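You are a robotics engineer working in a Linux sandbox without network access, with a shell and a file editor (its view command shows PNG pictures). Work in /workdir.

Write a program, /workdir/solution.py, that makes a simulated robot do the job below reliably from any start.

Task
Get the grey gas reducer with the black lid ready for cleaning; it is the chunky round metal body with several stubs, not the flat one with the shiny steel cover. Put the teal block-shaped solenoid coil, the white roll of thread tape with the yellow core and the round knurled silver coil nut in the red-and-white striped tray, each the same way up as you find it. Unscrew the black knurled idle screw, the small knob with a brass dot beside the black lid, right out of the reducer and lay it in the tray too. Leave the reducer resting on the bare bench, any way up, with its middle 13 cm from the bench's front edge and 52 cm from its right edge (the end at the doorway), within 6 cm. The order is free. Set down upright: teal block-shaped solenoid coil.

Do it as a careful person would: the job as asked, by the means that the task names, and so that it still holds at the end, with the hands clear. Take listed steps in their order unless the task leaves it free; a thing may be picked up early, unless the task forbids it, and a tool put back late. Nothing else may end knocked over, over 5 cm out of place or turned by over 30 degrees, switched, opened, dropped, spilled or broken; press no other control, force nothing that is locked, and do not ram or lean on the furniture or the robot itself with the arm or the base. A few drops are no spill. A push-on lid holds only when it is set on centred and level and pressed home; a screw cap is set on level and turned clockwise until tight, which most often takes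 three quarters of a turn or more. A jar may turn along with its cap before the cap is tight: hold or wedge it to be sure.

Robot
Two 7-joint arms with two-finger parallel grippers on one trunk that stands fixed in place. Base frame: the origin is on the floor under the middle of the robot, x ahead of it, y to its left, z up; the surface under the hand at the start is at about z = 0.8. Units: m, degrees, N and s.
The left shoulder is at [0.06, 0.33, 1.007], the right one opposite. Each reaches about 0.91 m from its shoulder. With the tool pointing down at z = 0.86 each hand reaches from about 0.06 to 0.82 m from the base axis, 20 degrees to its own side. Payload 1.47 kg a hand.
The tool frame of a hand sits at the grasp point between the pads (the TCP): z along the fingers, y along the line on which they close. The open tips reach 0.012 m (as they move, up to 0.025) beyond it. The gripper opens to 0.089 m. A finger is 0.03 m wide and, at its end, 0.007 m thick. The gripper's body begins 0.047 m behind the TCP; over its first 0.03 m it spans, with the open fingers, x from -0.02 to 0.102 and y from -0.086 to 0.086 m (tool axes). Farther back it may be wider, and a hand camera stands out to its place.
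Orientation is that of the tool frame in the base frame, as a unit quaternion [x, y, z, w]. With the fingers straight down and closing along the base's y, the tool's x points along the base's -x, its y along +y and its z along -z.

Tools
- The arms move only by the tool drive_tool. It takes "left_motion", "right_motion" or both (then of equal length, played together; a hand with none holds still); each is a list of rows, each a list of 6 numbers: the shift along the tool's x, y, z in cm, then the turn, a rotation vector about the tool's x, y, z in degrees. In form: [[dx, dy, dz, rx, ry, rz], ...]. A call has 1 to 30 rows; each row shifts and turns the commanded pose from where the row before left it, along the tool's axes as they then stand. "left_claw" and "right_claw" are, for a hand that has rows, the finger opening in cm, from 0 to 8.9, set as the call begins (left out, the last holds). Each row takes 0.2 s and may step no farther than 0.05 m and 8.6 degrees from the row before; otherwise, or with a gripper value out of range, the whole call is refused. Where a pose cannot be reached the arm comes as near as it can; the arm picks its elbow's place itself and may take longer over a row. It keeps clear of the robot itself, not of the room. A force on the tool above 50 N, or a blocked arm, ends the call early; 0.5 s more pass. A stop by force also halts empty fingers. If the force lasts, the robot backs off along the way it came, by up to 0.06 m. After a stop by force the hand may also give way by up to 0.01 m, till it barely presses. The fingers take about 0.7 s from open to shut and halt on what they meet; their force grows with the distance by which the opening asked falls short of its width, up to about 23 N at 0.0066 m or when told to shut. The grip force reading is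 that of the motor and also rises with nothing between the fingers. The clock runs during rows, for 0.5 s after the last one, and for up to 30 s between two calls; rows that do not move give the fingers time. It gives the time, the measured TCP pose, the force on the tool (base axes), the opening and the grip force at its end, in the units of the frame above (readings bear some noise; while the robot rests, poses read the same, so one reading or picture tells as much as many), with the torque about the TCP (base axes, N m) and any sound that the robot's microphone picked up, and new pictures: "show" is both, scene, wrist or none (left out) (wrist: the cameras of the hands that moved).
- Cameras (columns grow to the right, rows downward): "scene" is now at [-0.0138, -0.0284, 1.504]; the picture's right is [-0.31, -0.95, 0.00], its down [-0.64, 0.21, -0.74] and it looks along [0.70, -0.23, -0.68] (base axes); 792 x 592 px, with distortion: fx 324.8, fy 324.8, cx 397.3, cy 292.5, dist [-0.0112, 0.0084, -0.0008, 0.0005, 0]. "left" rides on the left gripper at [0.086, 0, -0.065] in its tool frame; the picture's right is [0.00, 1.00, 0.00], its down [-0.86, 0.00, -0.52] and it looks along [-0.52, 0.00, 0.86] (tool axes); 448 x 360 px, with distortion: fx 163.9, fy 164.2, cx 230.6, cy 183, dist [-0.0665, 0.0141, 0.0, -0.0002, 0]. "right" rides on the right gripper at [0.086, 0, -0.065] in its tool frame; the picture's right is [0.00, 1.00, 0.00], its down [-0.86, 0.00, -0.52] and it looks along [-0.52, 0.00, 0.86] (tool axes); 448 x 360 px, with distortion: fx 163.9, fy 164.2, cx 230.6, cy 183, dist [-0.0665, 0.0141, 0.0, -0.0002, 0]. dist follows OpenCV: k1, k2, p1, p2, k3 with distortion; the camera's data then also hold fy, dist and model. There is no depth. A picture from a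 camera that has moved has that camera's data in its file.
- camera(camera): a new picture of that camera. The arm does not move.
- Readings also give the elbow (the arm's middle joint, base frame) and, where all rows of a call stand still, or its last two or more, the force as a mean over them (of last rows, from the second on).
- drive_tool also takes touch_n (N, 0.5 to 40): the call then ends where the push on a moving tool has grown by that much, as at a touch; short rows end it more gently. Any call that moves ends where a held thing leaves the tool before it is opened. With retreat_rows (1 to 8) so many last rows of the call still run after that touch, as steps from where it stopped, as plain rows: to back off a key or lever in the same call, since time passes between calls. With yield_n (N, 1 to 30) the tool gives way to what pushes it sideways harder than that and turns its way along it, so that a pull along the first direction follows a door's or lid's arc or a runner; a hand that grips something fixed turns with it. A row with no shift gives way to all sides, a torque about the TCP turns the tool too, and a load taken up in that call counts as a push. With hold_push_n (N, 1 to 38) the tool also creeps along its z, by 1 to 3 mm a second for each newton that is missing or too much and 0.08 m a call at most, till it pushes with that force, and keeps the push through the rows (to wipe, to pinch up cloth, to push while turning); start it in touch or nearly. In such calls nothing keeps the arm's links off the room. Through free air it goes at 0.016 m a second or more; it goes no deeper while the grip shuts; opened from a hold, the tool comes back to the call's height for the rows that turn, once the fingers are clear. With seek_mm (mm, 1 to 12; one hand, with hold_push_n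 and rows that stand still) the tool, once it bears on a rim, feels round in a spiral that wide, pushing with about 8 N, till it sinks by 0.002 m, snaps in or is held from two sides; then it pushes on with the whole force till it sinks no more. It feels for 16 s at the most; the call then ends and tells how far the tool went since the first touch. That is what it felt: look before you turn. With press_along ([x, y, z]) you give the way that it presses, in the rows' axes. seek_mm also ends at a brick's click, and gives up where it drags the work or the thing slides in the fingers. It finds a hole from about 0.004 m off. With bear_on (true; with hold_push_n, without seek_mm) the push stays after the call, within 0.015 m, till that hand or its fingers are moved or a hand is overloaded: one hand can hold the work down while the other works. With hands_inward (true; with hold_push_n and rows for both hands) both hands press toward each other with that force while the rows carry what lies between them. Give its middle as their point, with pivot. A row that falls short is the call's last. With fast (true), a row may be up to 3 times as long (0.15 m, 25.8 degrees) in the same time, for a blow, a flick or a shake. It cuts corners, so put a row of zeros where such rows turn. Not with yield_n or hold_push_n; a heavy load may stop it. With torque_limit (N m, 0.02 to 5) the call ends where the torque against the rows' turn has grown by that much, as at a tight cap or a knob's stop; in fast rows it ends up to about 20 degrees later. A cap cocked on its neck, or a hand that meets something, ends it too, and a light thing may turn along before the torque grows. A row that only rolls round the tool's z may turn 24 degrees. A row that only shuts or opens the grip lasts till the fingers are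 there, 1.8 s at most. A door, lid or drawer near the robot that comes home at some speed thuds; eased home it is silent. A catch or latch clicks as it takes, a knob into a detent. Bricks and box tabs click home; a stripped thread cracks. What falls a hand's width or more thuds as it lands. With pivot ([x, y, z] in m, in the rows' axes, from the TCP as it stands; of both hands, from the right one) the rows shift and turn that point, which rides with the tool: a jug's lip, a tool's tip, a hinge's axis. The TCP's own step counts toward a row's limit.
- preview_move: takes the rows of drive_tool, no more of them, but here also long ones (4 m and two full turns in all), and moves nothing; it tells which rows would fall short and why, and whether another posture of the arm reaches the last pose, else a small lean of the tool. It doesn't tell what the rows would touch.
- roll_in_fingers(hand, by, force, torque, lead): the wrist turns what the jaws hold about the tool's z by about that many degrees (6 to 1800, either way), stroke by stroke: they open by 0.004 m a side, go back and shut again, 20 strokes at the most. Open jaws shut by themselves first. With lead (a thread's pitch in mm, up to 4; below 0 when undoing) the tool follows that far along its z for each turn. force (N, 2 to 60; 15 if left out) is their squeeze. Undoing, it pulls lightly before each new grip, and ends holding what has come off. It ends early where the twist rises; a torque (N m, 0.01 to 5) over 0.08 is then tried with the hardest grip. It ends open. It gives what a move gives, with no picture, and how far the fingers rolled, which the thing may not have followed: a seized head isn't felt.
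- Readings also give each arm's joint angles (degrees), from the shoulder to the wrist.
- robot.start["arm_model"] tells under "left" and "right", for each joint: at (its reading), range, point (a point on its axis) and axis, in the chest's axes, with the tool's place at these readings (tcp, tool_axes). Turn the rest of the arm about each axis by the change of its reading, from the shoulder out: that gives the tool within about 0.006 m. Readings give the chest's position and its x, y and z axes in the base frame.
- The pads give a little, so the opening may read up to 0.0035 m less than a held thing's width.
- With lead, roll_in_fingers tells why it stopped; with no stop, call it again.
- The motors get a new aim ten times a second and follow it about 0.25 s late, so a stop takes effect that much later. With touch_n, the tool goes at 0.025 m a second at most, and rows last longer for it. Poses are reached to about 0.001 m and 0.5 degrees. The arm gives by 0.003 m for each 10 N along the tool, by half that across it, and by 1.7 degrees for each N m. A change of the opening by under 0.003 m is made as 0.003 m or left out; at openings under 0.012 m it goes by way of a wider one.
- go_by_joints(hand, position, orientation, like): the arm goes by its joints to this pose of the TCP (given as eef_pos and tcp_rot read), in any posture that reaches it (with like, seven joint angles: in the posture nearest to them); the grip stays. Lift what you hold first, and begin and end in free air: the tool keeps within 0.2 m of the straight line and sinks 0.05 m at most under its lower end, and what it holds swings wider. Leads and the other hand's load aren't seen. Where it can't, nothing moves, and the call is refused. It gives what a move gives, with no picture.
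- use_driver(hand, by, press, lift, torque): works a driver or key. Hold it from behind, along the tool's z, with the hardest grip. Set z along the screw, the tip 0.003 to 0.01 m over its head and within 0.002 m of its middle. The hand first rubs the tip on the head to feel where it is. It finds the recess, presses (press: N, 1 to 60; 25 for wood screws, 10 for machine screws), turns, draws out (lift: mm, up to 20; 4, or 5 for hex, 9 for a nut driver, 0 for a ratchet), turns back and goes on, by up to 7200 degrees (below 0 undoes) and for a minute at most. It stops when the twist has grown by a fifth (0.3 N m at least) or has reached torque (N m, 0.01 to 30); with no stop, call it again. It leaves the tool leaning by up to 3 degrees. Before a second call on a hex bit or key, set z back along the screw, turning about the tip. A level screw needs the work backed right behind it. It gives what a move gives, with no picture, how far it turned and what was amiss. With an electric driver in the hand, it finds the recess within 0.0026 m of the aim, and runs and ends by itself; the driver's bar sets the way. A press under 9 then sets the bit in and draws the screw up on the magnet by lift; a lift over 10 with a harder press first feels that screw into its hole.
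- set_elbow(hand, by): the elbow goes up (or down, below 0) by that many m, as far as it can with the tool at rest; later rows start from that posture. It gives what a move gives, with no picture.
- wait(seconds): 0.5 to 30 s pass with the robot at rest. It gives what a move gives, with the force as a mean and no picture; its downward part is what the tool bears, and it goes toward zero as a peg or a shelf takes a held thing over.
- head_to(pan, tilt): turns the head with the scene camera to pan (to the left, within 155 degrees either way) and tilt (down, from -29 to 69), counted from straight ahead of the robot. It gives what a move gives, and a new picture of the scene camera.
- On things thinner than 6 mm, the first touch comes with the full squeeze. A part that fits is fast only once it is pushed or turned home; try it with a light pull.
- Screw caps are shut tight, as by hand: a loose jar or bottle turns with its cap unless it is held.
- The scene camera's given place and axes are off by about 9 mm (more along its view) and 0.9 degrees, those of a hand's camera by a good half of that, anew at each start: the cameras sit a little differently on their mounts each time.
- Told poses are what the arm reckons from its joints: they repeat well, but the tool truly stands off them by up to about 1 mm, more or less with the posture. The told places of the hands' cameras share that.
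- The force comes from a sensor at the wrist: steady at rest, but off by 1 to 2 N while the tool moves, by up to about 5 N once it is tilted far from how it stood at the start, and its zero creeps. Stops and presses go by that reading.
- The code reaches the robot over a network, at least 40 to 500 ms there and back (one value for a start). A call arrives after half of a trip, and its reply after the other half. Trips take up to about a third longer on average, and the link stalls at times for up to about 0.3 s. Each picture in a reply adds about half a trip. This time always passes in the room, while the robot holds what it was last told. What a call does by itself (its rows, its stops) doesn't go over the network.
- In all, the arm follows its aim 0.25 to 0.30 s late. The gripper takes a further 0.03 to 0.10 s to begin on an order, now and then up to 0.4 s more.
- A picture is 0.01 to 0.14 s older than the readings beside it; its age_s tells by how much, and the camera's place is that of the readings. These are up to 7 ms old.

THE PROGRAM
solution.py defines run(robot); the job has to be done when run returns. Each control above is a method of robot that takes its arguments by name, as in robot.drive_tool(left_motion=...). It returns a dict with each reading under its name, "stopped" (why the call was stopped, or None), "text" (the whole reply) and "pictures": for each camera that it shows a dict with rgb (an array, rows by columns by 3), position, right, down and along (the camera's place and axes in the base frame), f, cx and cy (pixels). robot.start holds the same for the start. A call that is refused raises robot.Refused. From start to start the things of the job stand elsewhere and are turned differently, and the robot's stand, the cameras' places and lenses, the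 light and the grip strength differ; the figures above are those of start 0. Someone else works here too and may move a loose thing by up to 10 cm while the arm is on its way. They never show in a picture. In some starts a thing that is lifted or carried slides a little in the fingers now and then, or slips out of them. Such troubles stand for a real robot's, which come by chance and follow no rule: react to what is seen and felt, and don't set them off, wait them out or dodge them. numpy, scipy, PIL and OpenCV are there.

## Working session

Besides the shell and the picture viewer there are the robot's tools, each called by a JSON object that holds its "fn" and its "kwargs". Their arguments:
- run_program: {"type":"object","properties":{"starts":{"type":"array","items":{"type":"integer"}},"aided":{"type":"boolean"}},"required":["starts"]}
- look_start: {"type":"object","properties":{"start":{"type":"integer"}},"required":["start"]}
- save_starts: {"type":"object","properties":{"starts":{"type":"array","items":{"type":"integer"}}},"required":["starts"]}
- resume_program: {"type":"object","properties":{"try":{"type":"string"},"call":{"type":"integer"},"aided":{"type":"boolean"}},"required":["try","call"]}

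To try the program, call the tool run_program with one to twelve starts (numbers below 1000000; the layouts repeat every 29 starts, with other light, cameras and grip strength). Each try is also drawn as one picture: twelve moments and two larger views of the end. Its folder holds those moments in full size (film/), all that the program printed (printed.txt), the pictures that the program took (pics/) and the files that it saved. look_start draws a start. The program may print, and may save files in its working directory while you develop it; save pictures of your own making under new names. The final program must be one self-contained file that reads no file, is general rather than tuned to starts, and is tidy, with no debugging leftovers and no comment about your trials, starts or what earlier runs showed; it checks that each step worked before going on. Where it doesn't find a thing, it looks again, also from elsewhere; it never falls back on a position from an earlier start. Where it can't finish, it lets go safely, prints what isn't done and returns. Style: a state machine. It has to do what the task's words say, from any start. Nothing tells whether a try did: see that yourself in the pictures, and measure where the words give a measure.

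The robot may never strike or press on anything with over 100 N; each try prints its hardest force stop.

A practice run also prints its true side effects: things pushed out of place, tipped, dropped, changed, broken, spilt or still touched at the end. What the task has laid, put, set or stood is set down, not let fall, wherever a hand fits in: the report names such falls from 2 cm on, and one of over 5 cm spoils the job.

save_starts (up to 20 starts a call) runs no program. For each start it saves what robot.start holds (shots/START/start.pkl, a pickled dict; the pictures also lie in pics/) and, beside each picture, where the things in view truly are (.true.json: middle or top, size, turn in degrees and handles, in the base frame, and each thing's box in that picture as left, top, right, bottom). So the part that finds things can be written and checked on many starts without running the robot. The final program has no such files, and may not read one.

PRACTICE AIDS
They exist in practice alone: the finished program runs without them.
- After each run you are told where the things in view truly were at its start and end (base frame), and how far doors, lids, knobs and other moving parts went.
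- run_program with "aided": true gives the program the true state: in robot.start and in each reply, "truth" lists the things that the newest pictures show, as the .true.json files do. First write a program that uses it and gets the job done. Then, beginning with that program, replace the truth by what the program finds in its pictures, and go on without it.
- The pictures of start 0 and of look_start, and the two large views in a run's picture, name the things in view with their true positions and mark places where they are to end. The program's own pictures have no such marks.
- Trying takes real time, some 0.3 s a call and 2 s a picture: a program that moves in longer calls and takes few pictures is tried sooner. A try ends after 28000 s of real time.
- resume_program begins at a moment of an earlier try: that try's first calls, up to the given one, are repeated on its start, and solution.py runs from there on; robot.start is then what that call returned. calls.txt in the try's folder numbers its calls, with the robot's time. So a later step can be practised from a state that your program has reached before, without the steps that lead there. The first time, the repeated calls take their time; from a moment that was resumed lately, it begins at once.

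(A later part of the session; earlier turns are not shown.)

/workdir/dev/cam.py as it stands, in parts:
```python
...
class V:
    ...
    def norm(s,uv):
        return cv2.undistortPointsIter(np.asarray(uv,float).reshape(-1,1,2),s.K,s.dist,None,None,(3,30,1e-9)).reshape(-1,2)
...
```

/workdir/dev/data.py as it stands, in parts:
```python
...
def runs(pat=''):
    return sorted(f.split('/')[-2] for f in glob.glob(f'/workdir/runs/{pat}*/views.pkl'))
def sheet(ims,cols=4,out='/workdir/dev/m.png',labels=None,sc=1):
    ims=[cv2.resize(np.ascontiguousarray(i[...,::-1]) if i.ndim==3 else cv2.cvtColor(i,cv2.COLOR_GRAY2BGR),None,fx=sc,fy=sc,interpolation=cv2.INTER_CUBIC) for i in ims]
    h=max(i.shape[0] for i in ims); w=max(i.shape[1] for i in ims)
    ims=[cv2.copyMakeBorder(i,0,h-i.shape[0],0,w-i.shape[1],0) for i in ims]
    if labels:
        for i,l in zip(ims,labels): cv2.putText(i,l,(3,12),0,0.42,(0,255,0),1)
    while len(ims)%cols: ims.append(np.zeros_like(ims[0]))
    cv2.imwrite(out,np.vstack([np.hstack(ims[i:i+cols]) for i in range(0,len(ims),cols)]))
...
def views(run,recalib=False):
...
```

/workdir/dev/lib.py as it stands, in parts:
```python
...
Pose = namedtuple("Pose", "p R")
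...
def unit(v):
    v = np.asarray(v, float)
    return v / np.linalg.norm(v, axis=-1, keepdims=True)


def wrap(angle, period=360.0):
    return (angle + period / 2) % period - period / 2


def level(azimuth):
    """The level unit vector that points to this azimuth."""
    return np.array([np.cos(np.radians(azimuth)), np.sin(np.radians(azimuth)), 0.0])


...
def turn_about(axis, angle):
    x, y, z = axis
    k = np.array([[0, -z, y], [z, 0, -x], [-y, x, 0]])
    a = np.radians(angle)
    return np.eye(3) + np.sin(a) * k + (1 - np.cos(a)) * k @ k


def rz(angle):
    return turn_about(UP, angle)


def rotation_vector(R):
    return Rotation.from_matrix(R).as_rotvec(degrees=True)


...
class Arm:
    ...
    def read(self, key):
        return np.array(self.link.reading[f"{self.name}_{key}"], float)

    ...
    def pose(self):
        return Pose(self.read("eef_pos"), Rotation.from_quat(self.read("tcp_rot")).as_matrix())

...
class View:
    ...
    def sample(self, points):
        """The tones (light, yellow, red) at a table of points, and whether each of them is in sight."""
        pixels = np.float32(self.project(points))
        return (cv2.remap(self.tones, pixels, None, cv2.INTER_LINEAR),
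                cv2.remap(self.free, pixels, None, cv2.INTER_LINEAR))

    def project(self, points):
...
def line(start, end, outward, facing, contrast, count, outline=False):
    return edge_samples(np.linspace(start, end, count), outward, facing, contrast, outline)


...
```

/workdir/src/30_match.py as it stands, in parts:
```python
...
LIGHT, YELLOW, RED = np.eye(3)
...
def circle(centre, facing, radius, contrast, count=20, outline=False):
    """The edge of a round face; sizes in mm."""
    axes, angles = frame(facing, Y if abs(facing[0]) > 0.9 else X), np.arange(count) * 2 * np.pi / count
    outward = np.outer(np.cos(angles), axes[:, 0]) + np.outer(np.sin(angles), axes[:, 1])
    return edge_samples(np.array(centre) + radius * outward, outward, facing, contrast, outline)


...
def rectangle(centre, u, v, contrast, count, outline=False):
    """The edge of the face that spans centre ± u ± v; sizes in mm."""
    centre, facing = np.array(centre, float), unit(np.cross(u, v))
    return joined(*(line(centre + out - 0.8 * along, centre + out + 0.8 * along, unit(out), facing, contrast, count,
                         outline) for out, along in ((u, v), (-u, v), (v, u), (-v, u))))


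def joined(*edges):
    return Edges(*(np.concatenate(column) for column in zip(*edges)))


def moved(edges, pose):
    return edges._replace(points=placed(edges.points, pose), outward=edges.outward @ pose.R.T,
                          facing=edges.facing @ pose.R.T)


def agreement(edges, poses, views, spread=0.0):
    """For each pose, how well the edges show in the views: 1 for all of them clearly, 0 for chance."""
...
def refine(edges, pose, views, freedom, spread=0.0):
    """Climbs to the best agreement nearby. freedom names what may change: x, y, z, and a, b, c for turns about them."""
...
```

View /workdir/dev/m.png

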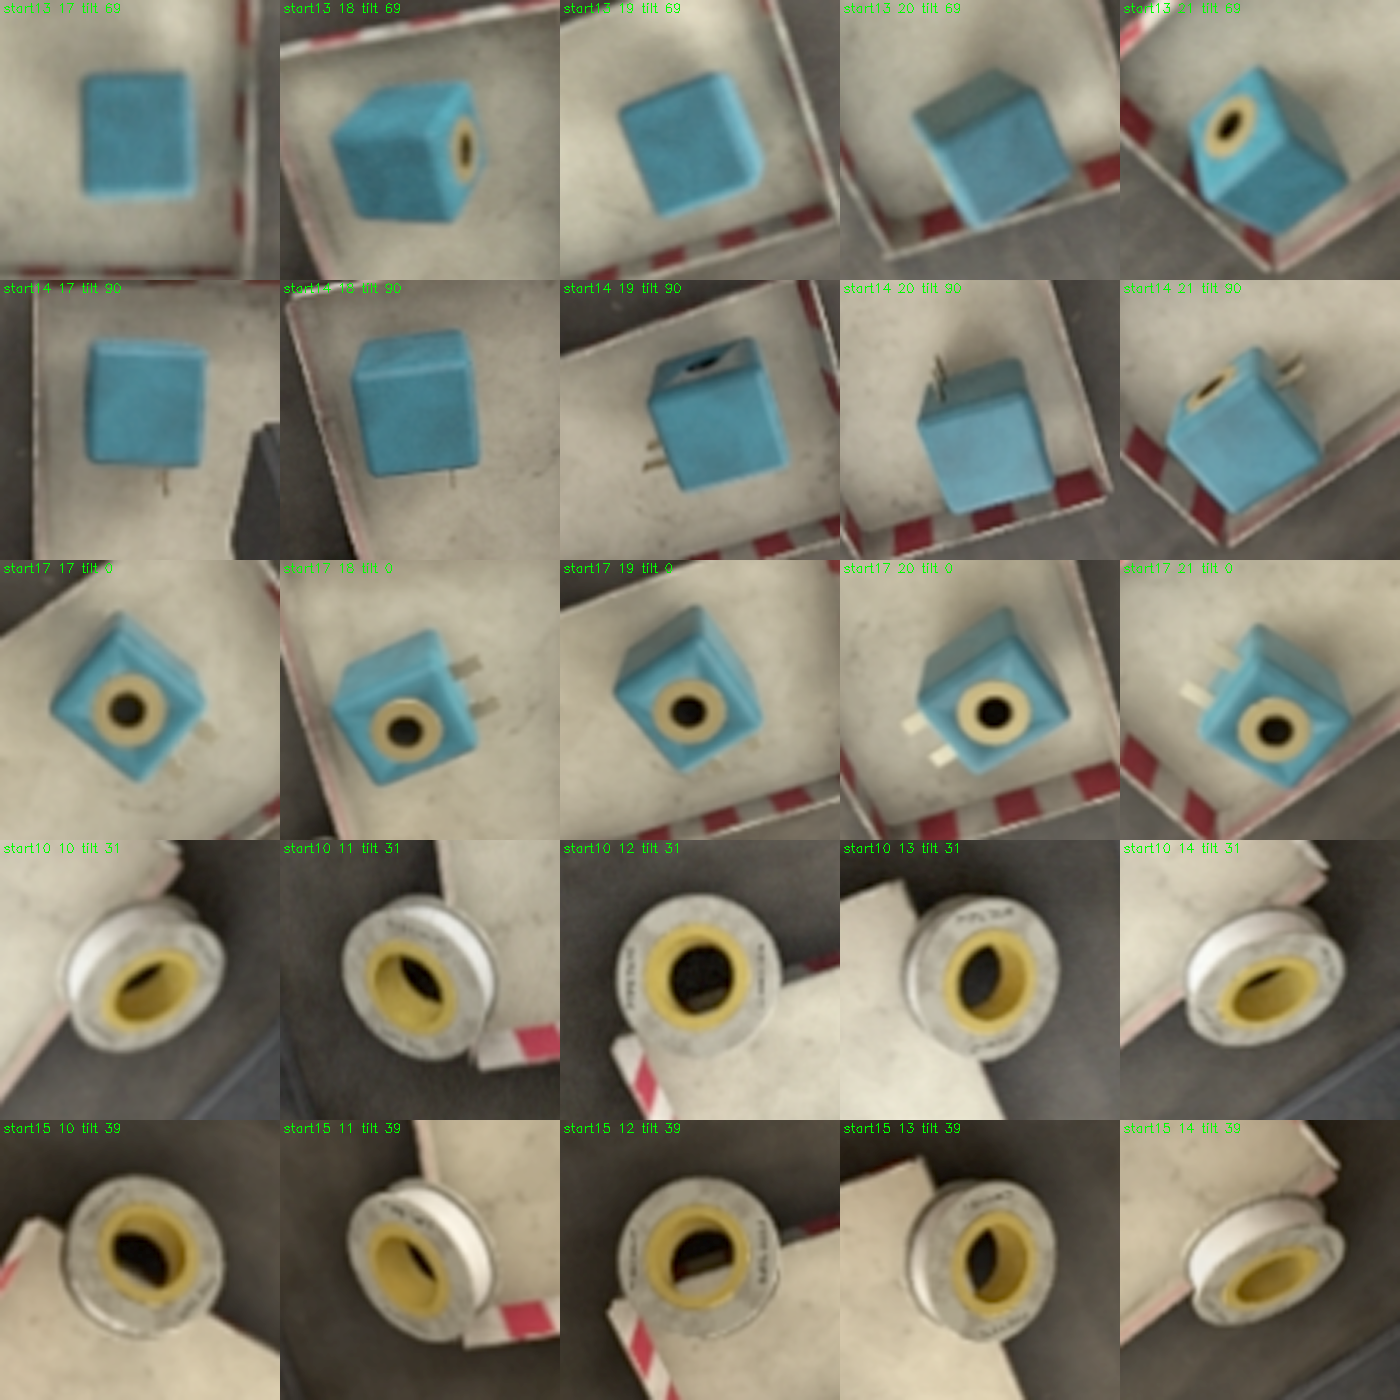

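```bash
cd /workdir && mkdir -p old && cp -r src old/src_aided && python3 - <<'EOF'
import re
p='src/30_match.py'
s=open(p).read()
s+='''

# ---------------------------------------------------------------- what the things look like
'''
open('dev/looks0.py','w').write('''
def tape_edges():
    return joined(circle((0, 0, 8), Z, 18.5, 3 * YELLOW, 32), circle((0, 0, 8), Z, 13.3, -2 * LIGHT, 12),
                  circle((0, 0, 8), Z, 28, 2 * LIGHT, 24, outline=True))


def coil_edges():
    x, y, z = 20 * X, 18 * Y, 19.5 * Z
    faces = [rectangle(sign * c, sign * u, v, -2 * RED, 5, outline=True)
             for c, u, v in ((z, x, y), (x, y, z), (y, z, x)) for sign in (-1, 1)]
    terminals = [rectangle((26, side * 7.5, 7.5), 5 * X, 3 * Y, LIGHT + YELLOW, 2) for side in (-1, 1)]
    return joined(circle(z, Z, 11.5, 2 * RED, 16), circle(z, Z, 6, -2 * LIGHT, 10), *faces, *terminals)


def nut_edges(sign=1):
    return joined(circle((0, 0, 6.5), Z, 3.7, -3 * LIGHT, 12), circle((0, 0, 6.5), Z, 11, sign * 3 * LIGHT, 24))


def tray_edges():
    return rectangle((0, 0, 21), 97 * X, 55 * Y, 1.5 * LIGHT + 1.5 * RED, 30, outline=True)


def reducer_edges():
    bores = [joined(circle(c, Z, inner, -2 * LIGHT, 12), circle(c, Z, outer, 2 * LIGHT, 12, outline=True))
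             for c, inner, outer in (((41.1, -22.1, 93.9), 3.8, 8), ((-32.3, -22.3, 94.9), 3.4, 7.7), ((3.8, -21.5, 68), 7.9, 14.4))]
    bolts = [circle(c, -Y, 3.7, 2 * LIGHT, 6) for c in ((75.6, -54.4, -18.4), (40.4, -53.9, 44.9), (-31.9, -54, 45.6))]
    return joined(*bores, *bolts, circle((71.5, -61.4, 20.8), -Y, 8, 2 * YELLOW + LIGHT, 20))
''')
EOF
cat > dev/tr.py <<'EOF'
import sys; sys.path.insert(0,'/workdir/dev')
from data import *; import lib; from lib import *
import time
def tpose(name,t):
    c=np.array(t['centre'],float)
    if name=='tray': return Pose(np.append(c[:2],0.8),rz(wrap(t['yaw']-90,180)+90))
    if name=='reducer': return Pose(c,rz(t['yaw'])@turn_about((1,0,0),-t['tilt']))
    if name=='coil':
        yaw=t['yaw']-90; c[2]=np.mean(t['foot_top_z']); return Pose(c-0.0055*level(yaw),rz(yaw))
    if name in('tape','nut'): c[2]=np.mean(t['foot_top_z'])
    return Pose(c,np.eye(3))
def err(a,b):
    return np.concatenate([(a.p-b.p)*1000,rotation_vector(a.R@b.R.T)])
def draw(v,edges,pose,col=(0,255,0),half=None,size=300):
    c=pose.p+pose.R@edges.points.mean(0); half=half or 1.4*np.linalg.norm(edges.points-edges.points.mean(0),axis=1).max()
    u=v.project(c); s=max(8,int(2*half/np.linalg.norm(v.p-c)*164))
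    im=cv2.resize(cv2.getRectSubPix(v.rgb,(s,s),tuple(u)),(size,size),interpolation=cv2.INTER_CUBIC); im=np.uint8(255*(im/255)**0.7)
    e=moved(edges,pose); tw=unit(v.p-e.points); w=np.clip(3*(e.facing*tw).sum(-1)-0.5,0,1)*np.where(e.outline,np.clip(0.5-4*(e.outward*tw).sum(-1),0,1),1)
    for q in (v.project(e.points[w>0.3])-u)*size/s+size/2-0.5: cv2.circle(im,(int(round(q[0])),int(round(q[1]))),1,col,-1)
    return im
EOF
cat > dev/t10.py <<'EOF'
from tr import *
exec(open('/workdir/dev/looks0.py').read())
E=dict(tape=tape_edges(),coil=coil_edges(),nut=nut_edges(),tray=tray_edges(),reducer=reducer_edges())
F=dict(tape='xyzab',coil='xyzabc',nut='xyz',tray='xyzc',reducer='xyzabc')
R=[views(r) for r in runs('014')+runs('015')]
for name in E:
    rows=[];t0=time.time()
    for recs in R:
        vs=[r['v'] for r in recs[:8]]; T=tpose(name,recs[7]['truth'][name])
        s0=agreement(E[name],[T],vs)[0]
        p,s=refine(E[name],T,vs,F[name]); rows.append([s0,s,*err(p,T)])
    rows=np.array(rows); print(name,'survey',rows.mean(0).round(2),rows.std(0).round(2),rows[:,1].min().round(2),'%.2fs'%((time.time()-t0)/len(R)))
    rows=[]
    for recs in R:
        for i,r in enumerate(recs):
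            if r['chain'][-1]=='pick_part' and r['task']==name or name=='tray' and r['chain'][-1]=='carry_part' and recs[0]['run']<'015' or name=='reducer' and r['chain'][-1]=='approach_screw' and recs[i-4]['chain'][-1]=='approach_screw':
                vs=[q['v'] for q in recs[i-dict(tray=0,reducer=4).get(name,1):i+1]]; T=tpose(name,r['truth'][name])
                s0=agreement(E[name],[T],vs)[0]
                p,s=refine(E[name],T,vs,F[name]); rows.append([s0,s,*err(p,T)])
    rows=np.array(rows); print(name,'close ',rows.mean(0).round(2),rows.std(0).round(2),rows[:,1].min().round(2),len(rows))
EOF
cd dev && python3 t10.py
```

```text
   calib 557 975 [-1.45  3.65 -6.24 -0.25 -0.16 -0.07]
tape survey [ 0.81  0.82  0.32 -0.08 -0.26 -0.64 -0.37  0.01] [0.02 0.02 0.75 1.08 1.42 1.77 0.99 0.03] 0.79 0.05s
tape close  [ 0.71  0.79  0.37 -0.42 -0.18 -0.64  0.    0.01] [0.13 0.1  0.78 0.96 0.58 0.76 1.41 0.03] 0.38 17
coil survey [ 0.55  0.58  0.27 -0.3   0.82 -0.41 -0.02 -0.84] [0.04 0.03 0.79 1.12 0.7  1.29 1.14 0.46] 0.53 0.16s
coil close  [ 0.47  0.56 -0.65 -0.18  1.96  1.16  1.5  -0.39] [0.06 0.04 0.93 0.92 1.51 0.79 0.63 0.35] 0.46 15
nut survey [ 0.86  0.91 -0.15 -0.81 -1.39  0.    0.    0.  ] [0.05 0.04 0.99 1.11 0.79 0.   0.   0.  ] 0.84 0.02s
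nut close  [ 0.71  0.87  0.01 -1.04 -0.35  0.    0.    0.  ] [0.21 0.1  1.14 1.2  0.95 0.   0.   0.  ] 0.47 17
tray survey [ 0.54  0.72  3.31 -0.69  2.07  0.    0.   -0.03] [0.07 0.03 0.85 0.98 0.84 0.   0.   0.11] 0.68 0.06s
tray close  [ 0.22  0.65  2.87  0.87 -0.31  0.    0.   -0.08] [0.16 0.1  1.27 2.02 1.56 0.   0.   0.23] 0.35 24
reducer survey [ 0.61  0.71 -0.54  0.72  0.35  0.18  0.2   0.49] [0.1  0.04 1.05 1.2  0.73 0.23 0.27 0.22] 0.6 0.12s
reducer close  [ 0.52  0.63  0.44  0.69 -0.11 -0.06 -0.3   0.24] [0.09 0.04 0.64 1.26 0.52 0.51 0.19 0.34] 0.52 10
```

```bash
cd /workdir/dev && cat > t11.py <<'EOF'
from tr import *
exec(open('/workdir/dev/looks0.py').read())
E=joined(tray_edges()._replace(outline=tray_edges().outline&False),rectangle((0,0,2),85*X,45*Y,LIGHT,20))
recs=views('014_start3')
ims=[]
for r in recs[:8]+[r for r in recs if r['chain'][-1]=='set_part_down'][:1]:
    ims.append(draw(r['v'],E,tpose('tray',r['truth']['tray']),half=0.12,size=520))
print(recs[3]['truth']['tray'])
sheet(ims,3)
EOF
python3 t11.py
```

```text
{'name': 'striped card tray', 'centre': [0.46, -0.12, 0.81], 'size': [0.188, 0.108, 0.021], 'yaw': -90.0, 'tilt': 0, 'foot_top_z': [0.8, 0.821]}
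```

View /workdir/dev/m.png

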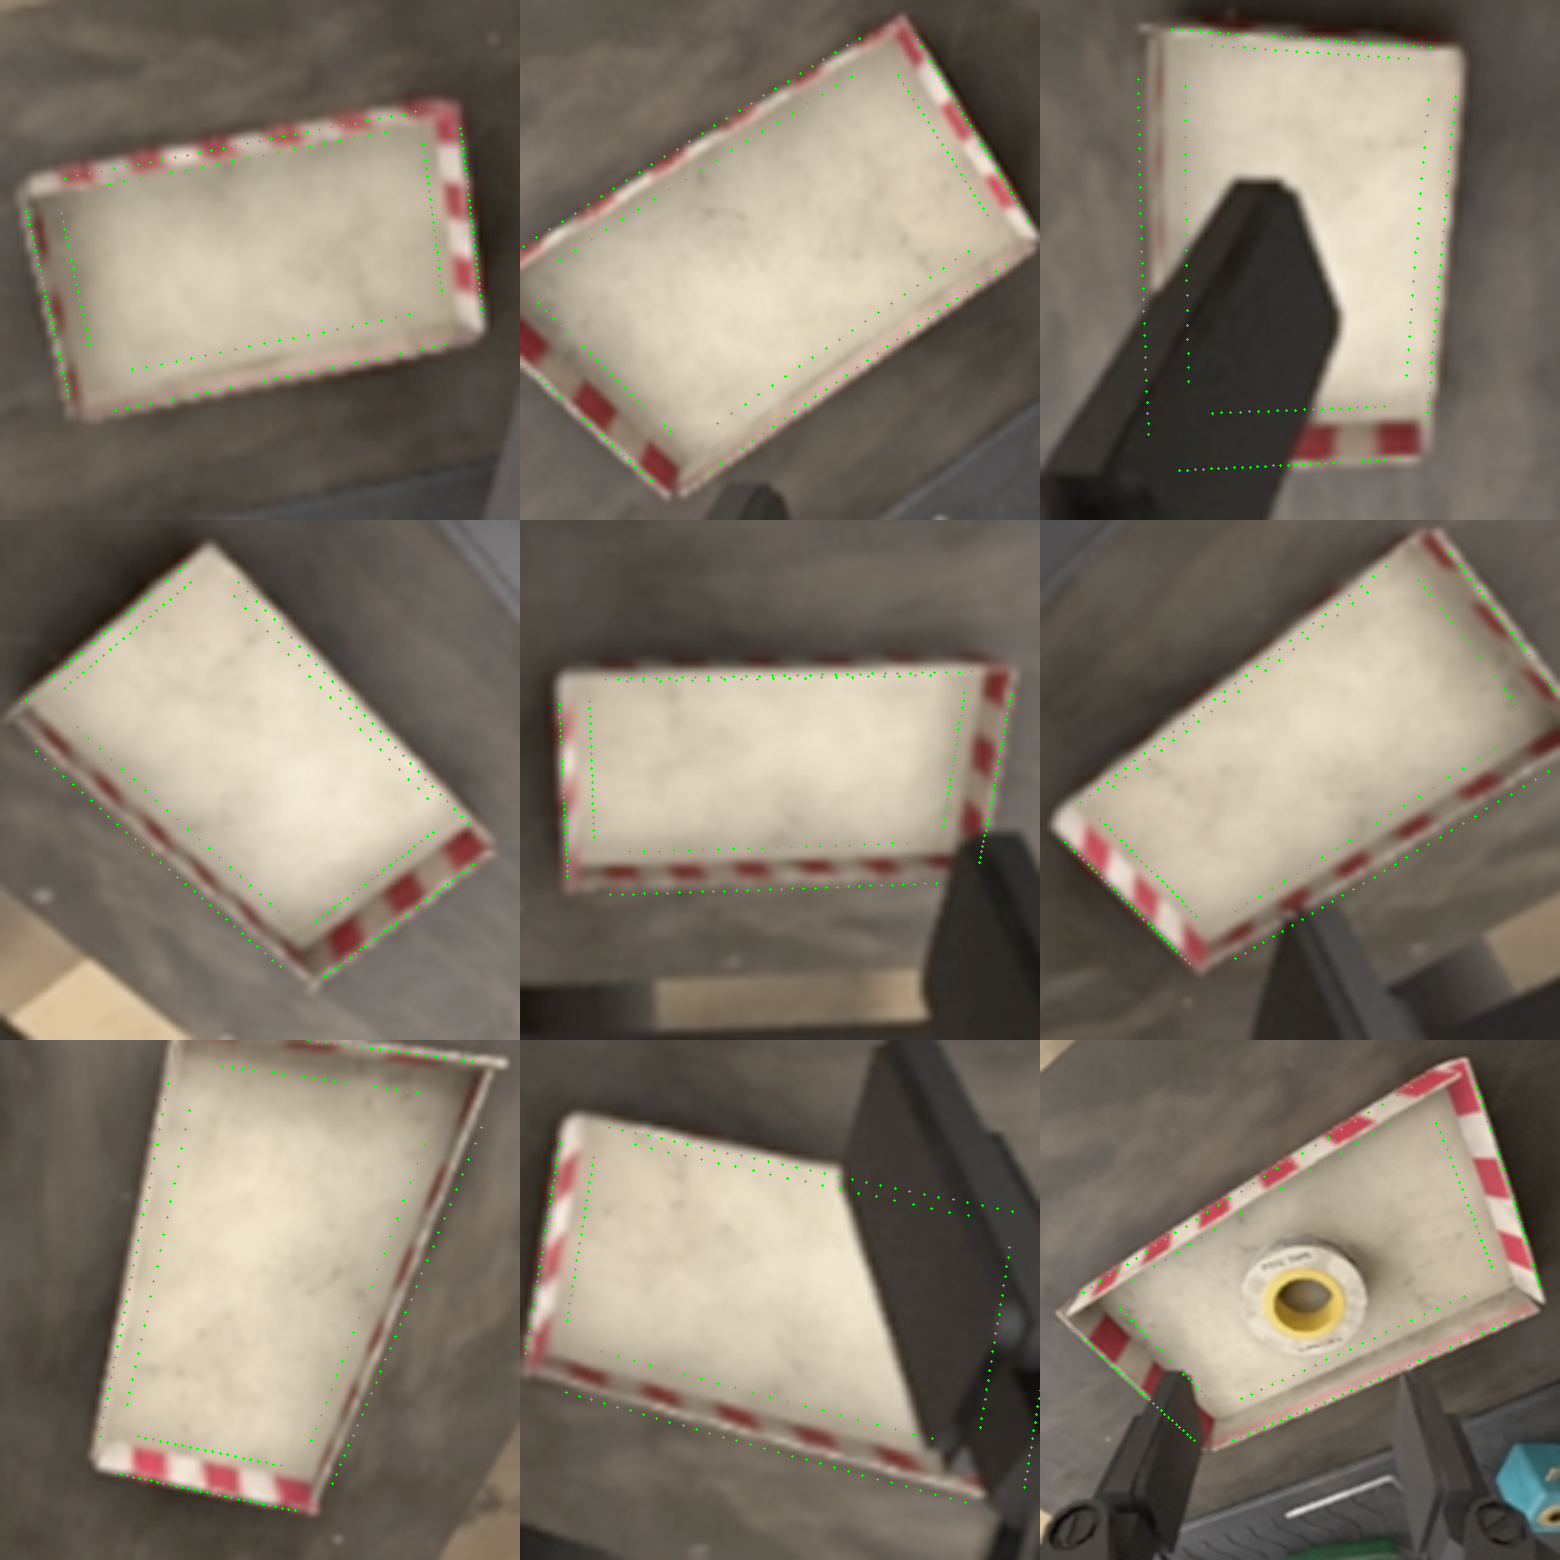

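```bash
cd /workdir/dev && cat > t12.py <<'EOF'
from tr import *
R=[views(r) for r in runs('014')+runs('015')]
def fit(name,sets,make,x0,step=1.5):
    f=lambda x:-np.mean([agreement(make(x),[T],vs)[0] for T,vs in sets])
    x0=np.array(x0,float); r=minimize(f,x0,method='Nelder-Mead',options=dict(initial_simplex=np.vstack([x0,x0+step*np.eye(len(x0))]),xatol=0.05,fatol=1e-4))
    print(name,r.x.round(1),'%.2f -> %.2f'%(-f(x0),-r.fun))
if __name__=='__main__':
  sets=[(tpose('tray',recs[7]['truth']['tray']),[r['v'] for r in recs[:8]]+[r['v'] for r in recs if r['chain'][-1]=='set_part_down' and 0]) for recs in R]
  print(sets[0][0].R.round(2))
  for out,along,h,l in ((X,Y,95,45),(-X,Y,95,45),(Y,X,52,85),(-Y,X,56,85)):
    fit(f'rim {out}',sets,lambda x:line(x[0]*out-l*along+x[1]*Z,x[0]*out+l*along+x[1]*Z,out,Z,1.5*LIGHT+1.5*RED,30,True),[h,21])
    fit(f'foot {out}',sets,lambda x:line(x[0]*out-l*along,x[0]*out+l*along,-Z,out,1.5*LIGHT+1.5*RED,30,False),[h])
    fit(f'floor {out}',sets,lambda x:line(x[0]*out-l*along+2*Z,x[0]*out+l*along+2*Z,Z,-out,LIGHT-2*RED,30,False),[h-2])
  sets=[(tpose('coil',recs[7]['truth']['coil']),[r['v'] for r in recs[:8]]) for recs in R]
  for recs in R:
    for i,r in enumerate(recs):
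        if r['chain'][-1]=='pick_part' and r['task']=='coil': sets.append((tpose('coil',r['truth']['coil']),[q['v'] for q in recs[i-1:i+1]]))
  fit('ring',sets,lambda x:joined(circle(x[:3],Z,x[3],2*RED,16),circle(x[:3],Z,x[4],-2*LIGHT,16)),[0,0,19.5,11.5,6])
  def box(p):
    x,y,z=p[0]*X,p[1]*Y,p[2]*Z
    return joined(*[rectangle(p[3:]+sign * c, sign * u, v, -2 * RED, 5, outline=True) for c, u, v in ((z, x, y), (x, y, z), (y, z, x)) for sign in (-1, 1)])
  fit('box',sets,box,[20,18,19.5,0,0,0])
  fit('term',sets,lambda p:joined(*[rectangle((p[0],side*p[1],p[2]),p[3]*X,p[4]*Y,LIGHT+YELLOW,2) for side in(-1,1)]),[26,7.5,7.5,5,3])
EOF
python3 t12.py
```

```text
[[ 0. -1.  0.]
 [ 1.  0.  0.]
 [ 0.  0.  1.]]
rim [1. 0. 0.] [99.  20.1] 0.64 -> 0.92
foot [1. 0. 0.] [93.7] 0.32 -> 0.35
floor [1. 0. 0.] [93.3] 0.26 -> 0.26
rim [-1. -0. -0.] [99.1 20.8] 0.01 -> 0.67
foot [-1. -0. -0.] [95.] 0.00 -> 0.00
floor [-1. -0. -0.] [93.2] 0.52 -> 0.52
rim [0. 1. 0.] [52.8 20.5] 0.51 -> 0.52
foot [0. 1. 0.] [51.9] 0.00 -> 0.00
floor [0. 1. 0.] [52.6] 0.38 -> 0.53
rim [-0. -1. -0.] [58.4 21.2] 0.69 -> 0.86
foot [-0. -1. -0.] [49.2] 0.22 -> 0.43
floor [-0. -1. -0.] [64.6] 0.04 -> 0.28
ring [-0.2  0.1 20.3 11.9  5.1] 0.74 -> 0.78
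box [19.9 18.4 20.5 -0.6  0.5 -0.3] 0.38 -> 0.40
term [26.8  8.   9.9  3.8  3.2] 0.34 -> 0.39
```

```bash
cd /workdir/dev && cat > t13.py <<'EOF'
from tr import *
ims=[]
for run in ('014_start0','014_start2','014_start3','014_start4','014_start5','015_start12'):
    recs=views(run); c=np.array(recs[7]['truth']['tray']['centre'])[:2]+[-0.13,-0.28]
    X_,Y_=np.meshgrid(np.arange(0.45,-0.15,-0.002),np.arange(0.7,-0.15,-0.002),indexing='ij')
    P=np.stack([X_+c[0],Y_+c[1],0*X_+0.8],-1)
    A=0;W=0
    for r in recs[:8]:
        t,f=r['v'].sample(P); A=A+t*f[...,None]; W=W+f
    M=A/np.maximum(W,1e-3)[...,None]
    a=np.uint8(np.clip((M[...,0]-3)*100,0,255)); b=np.uint8(np.clip((M[...,1]-np.median(M[...,1]))*400+128,0,255))
    t,f=recs[0]['v'].sample(P); d=np.uint8(np.clip((t[...,0]-3)*100,0,255)*f)
    for im in (a,b,d):
        im[225,350-3:350+4]=255; im[222:229,350]=255
        ims.append(im)
sheet(ims,3)
EOF
python3 t13.py
```

```text
(no output)
```

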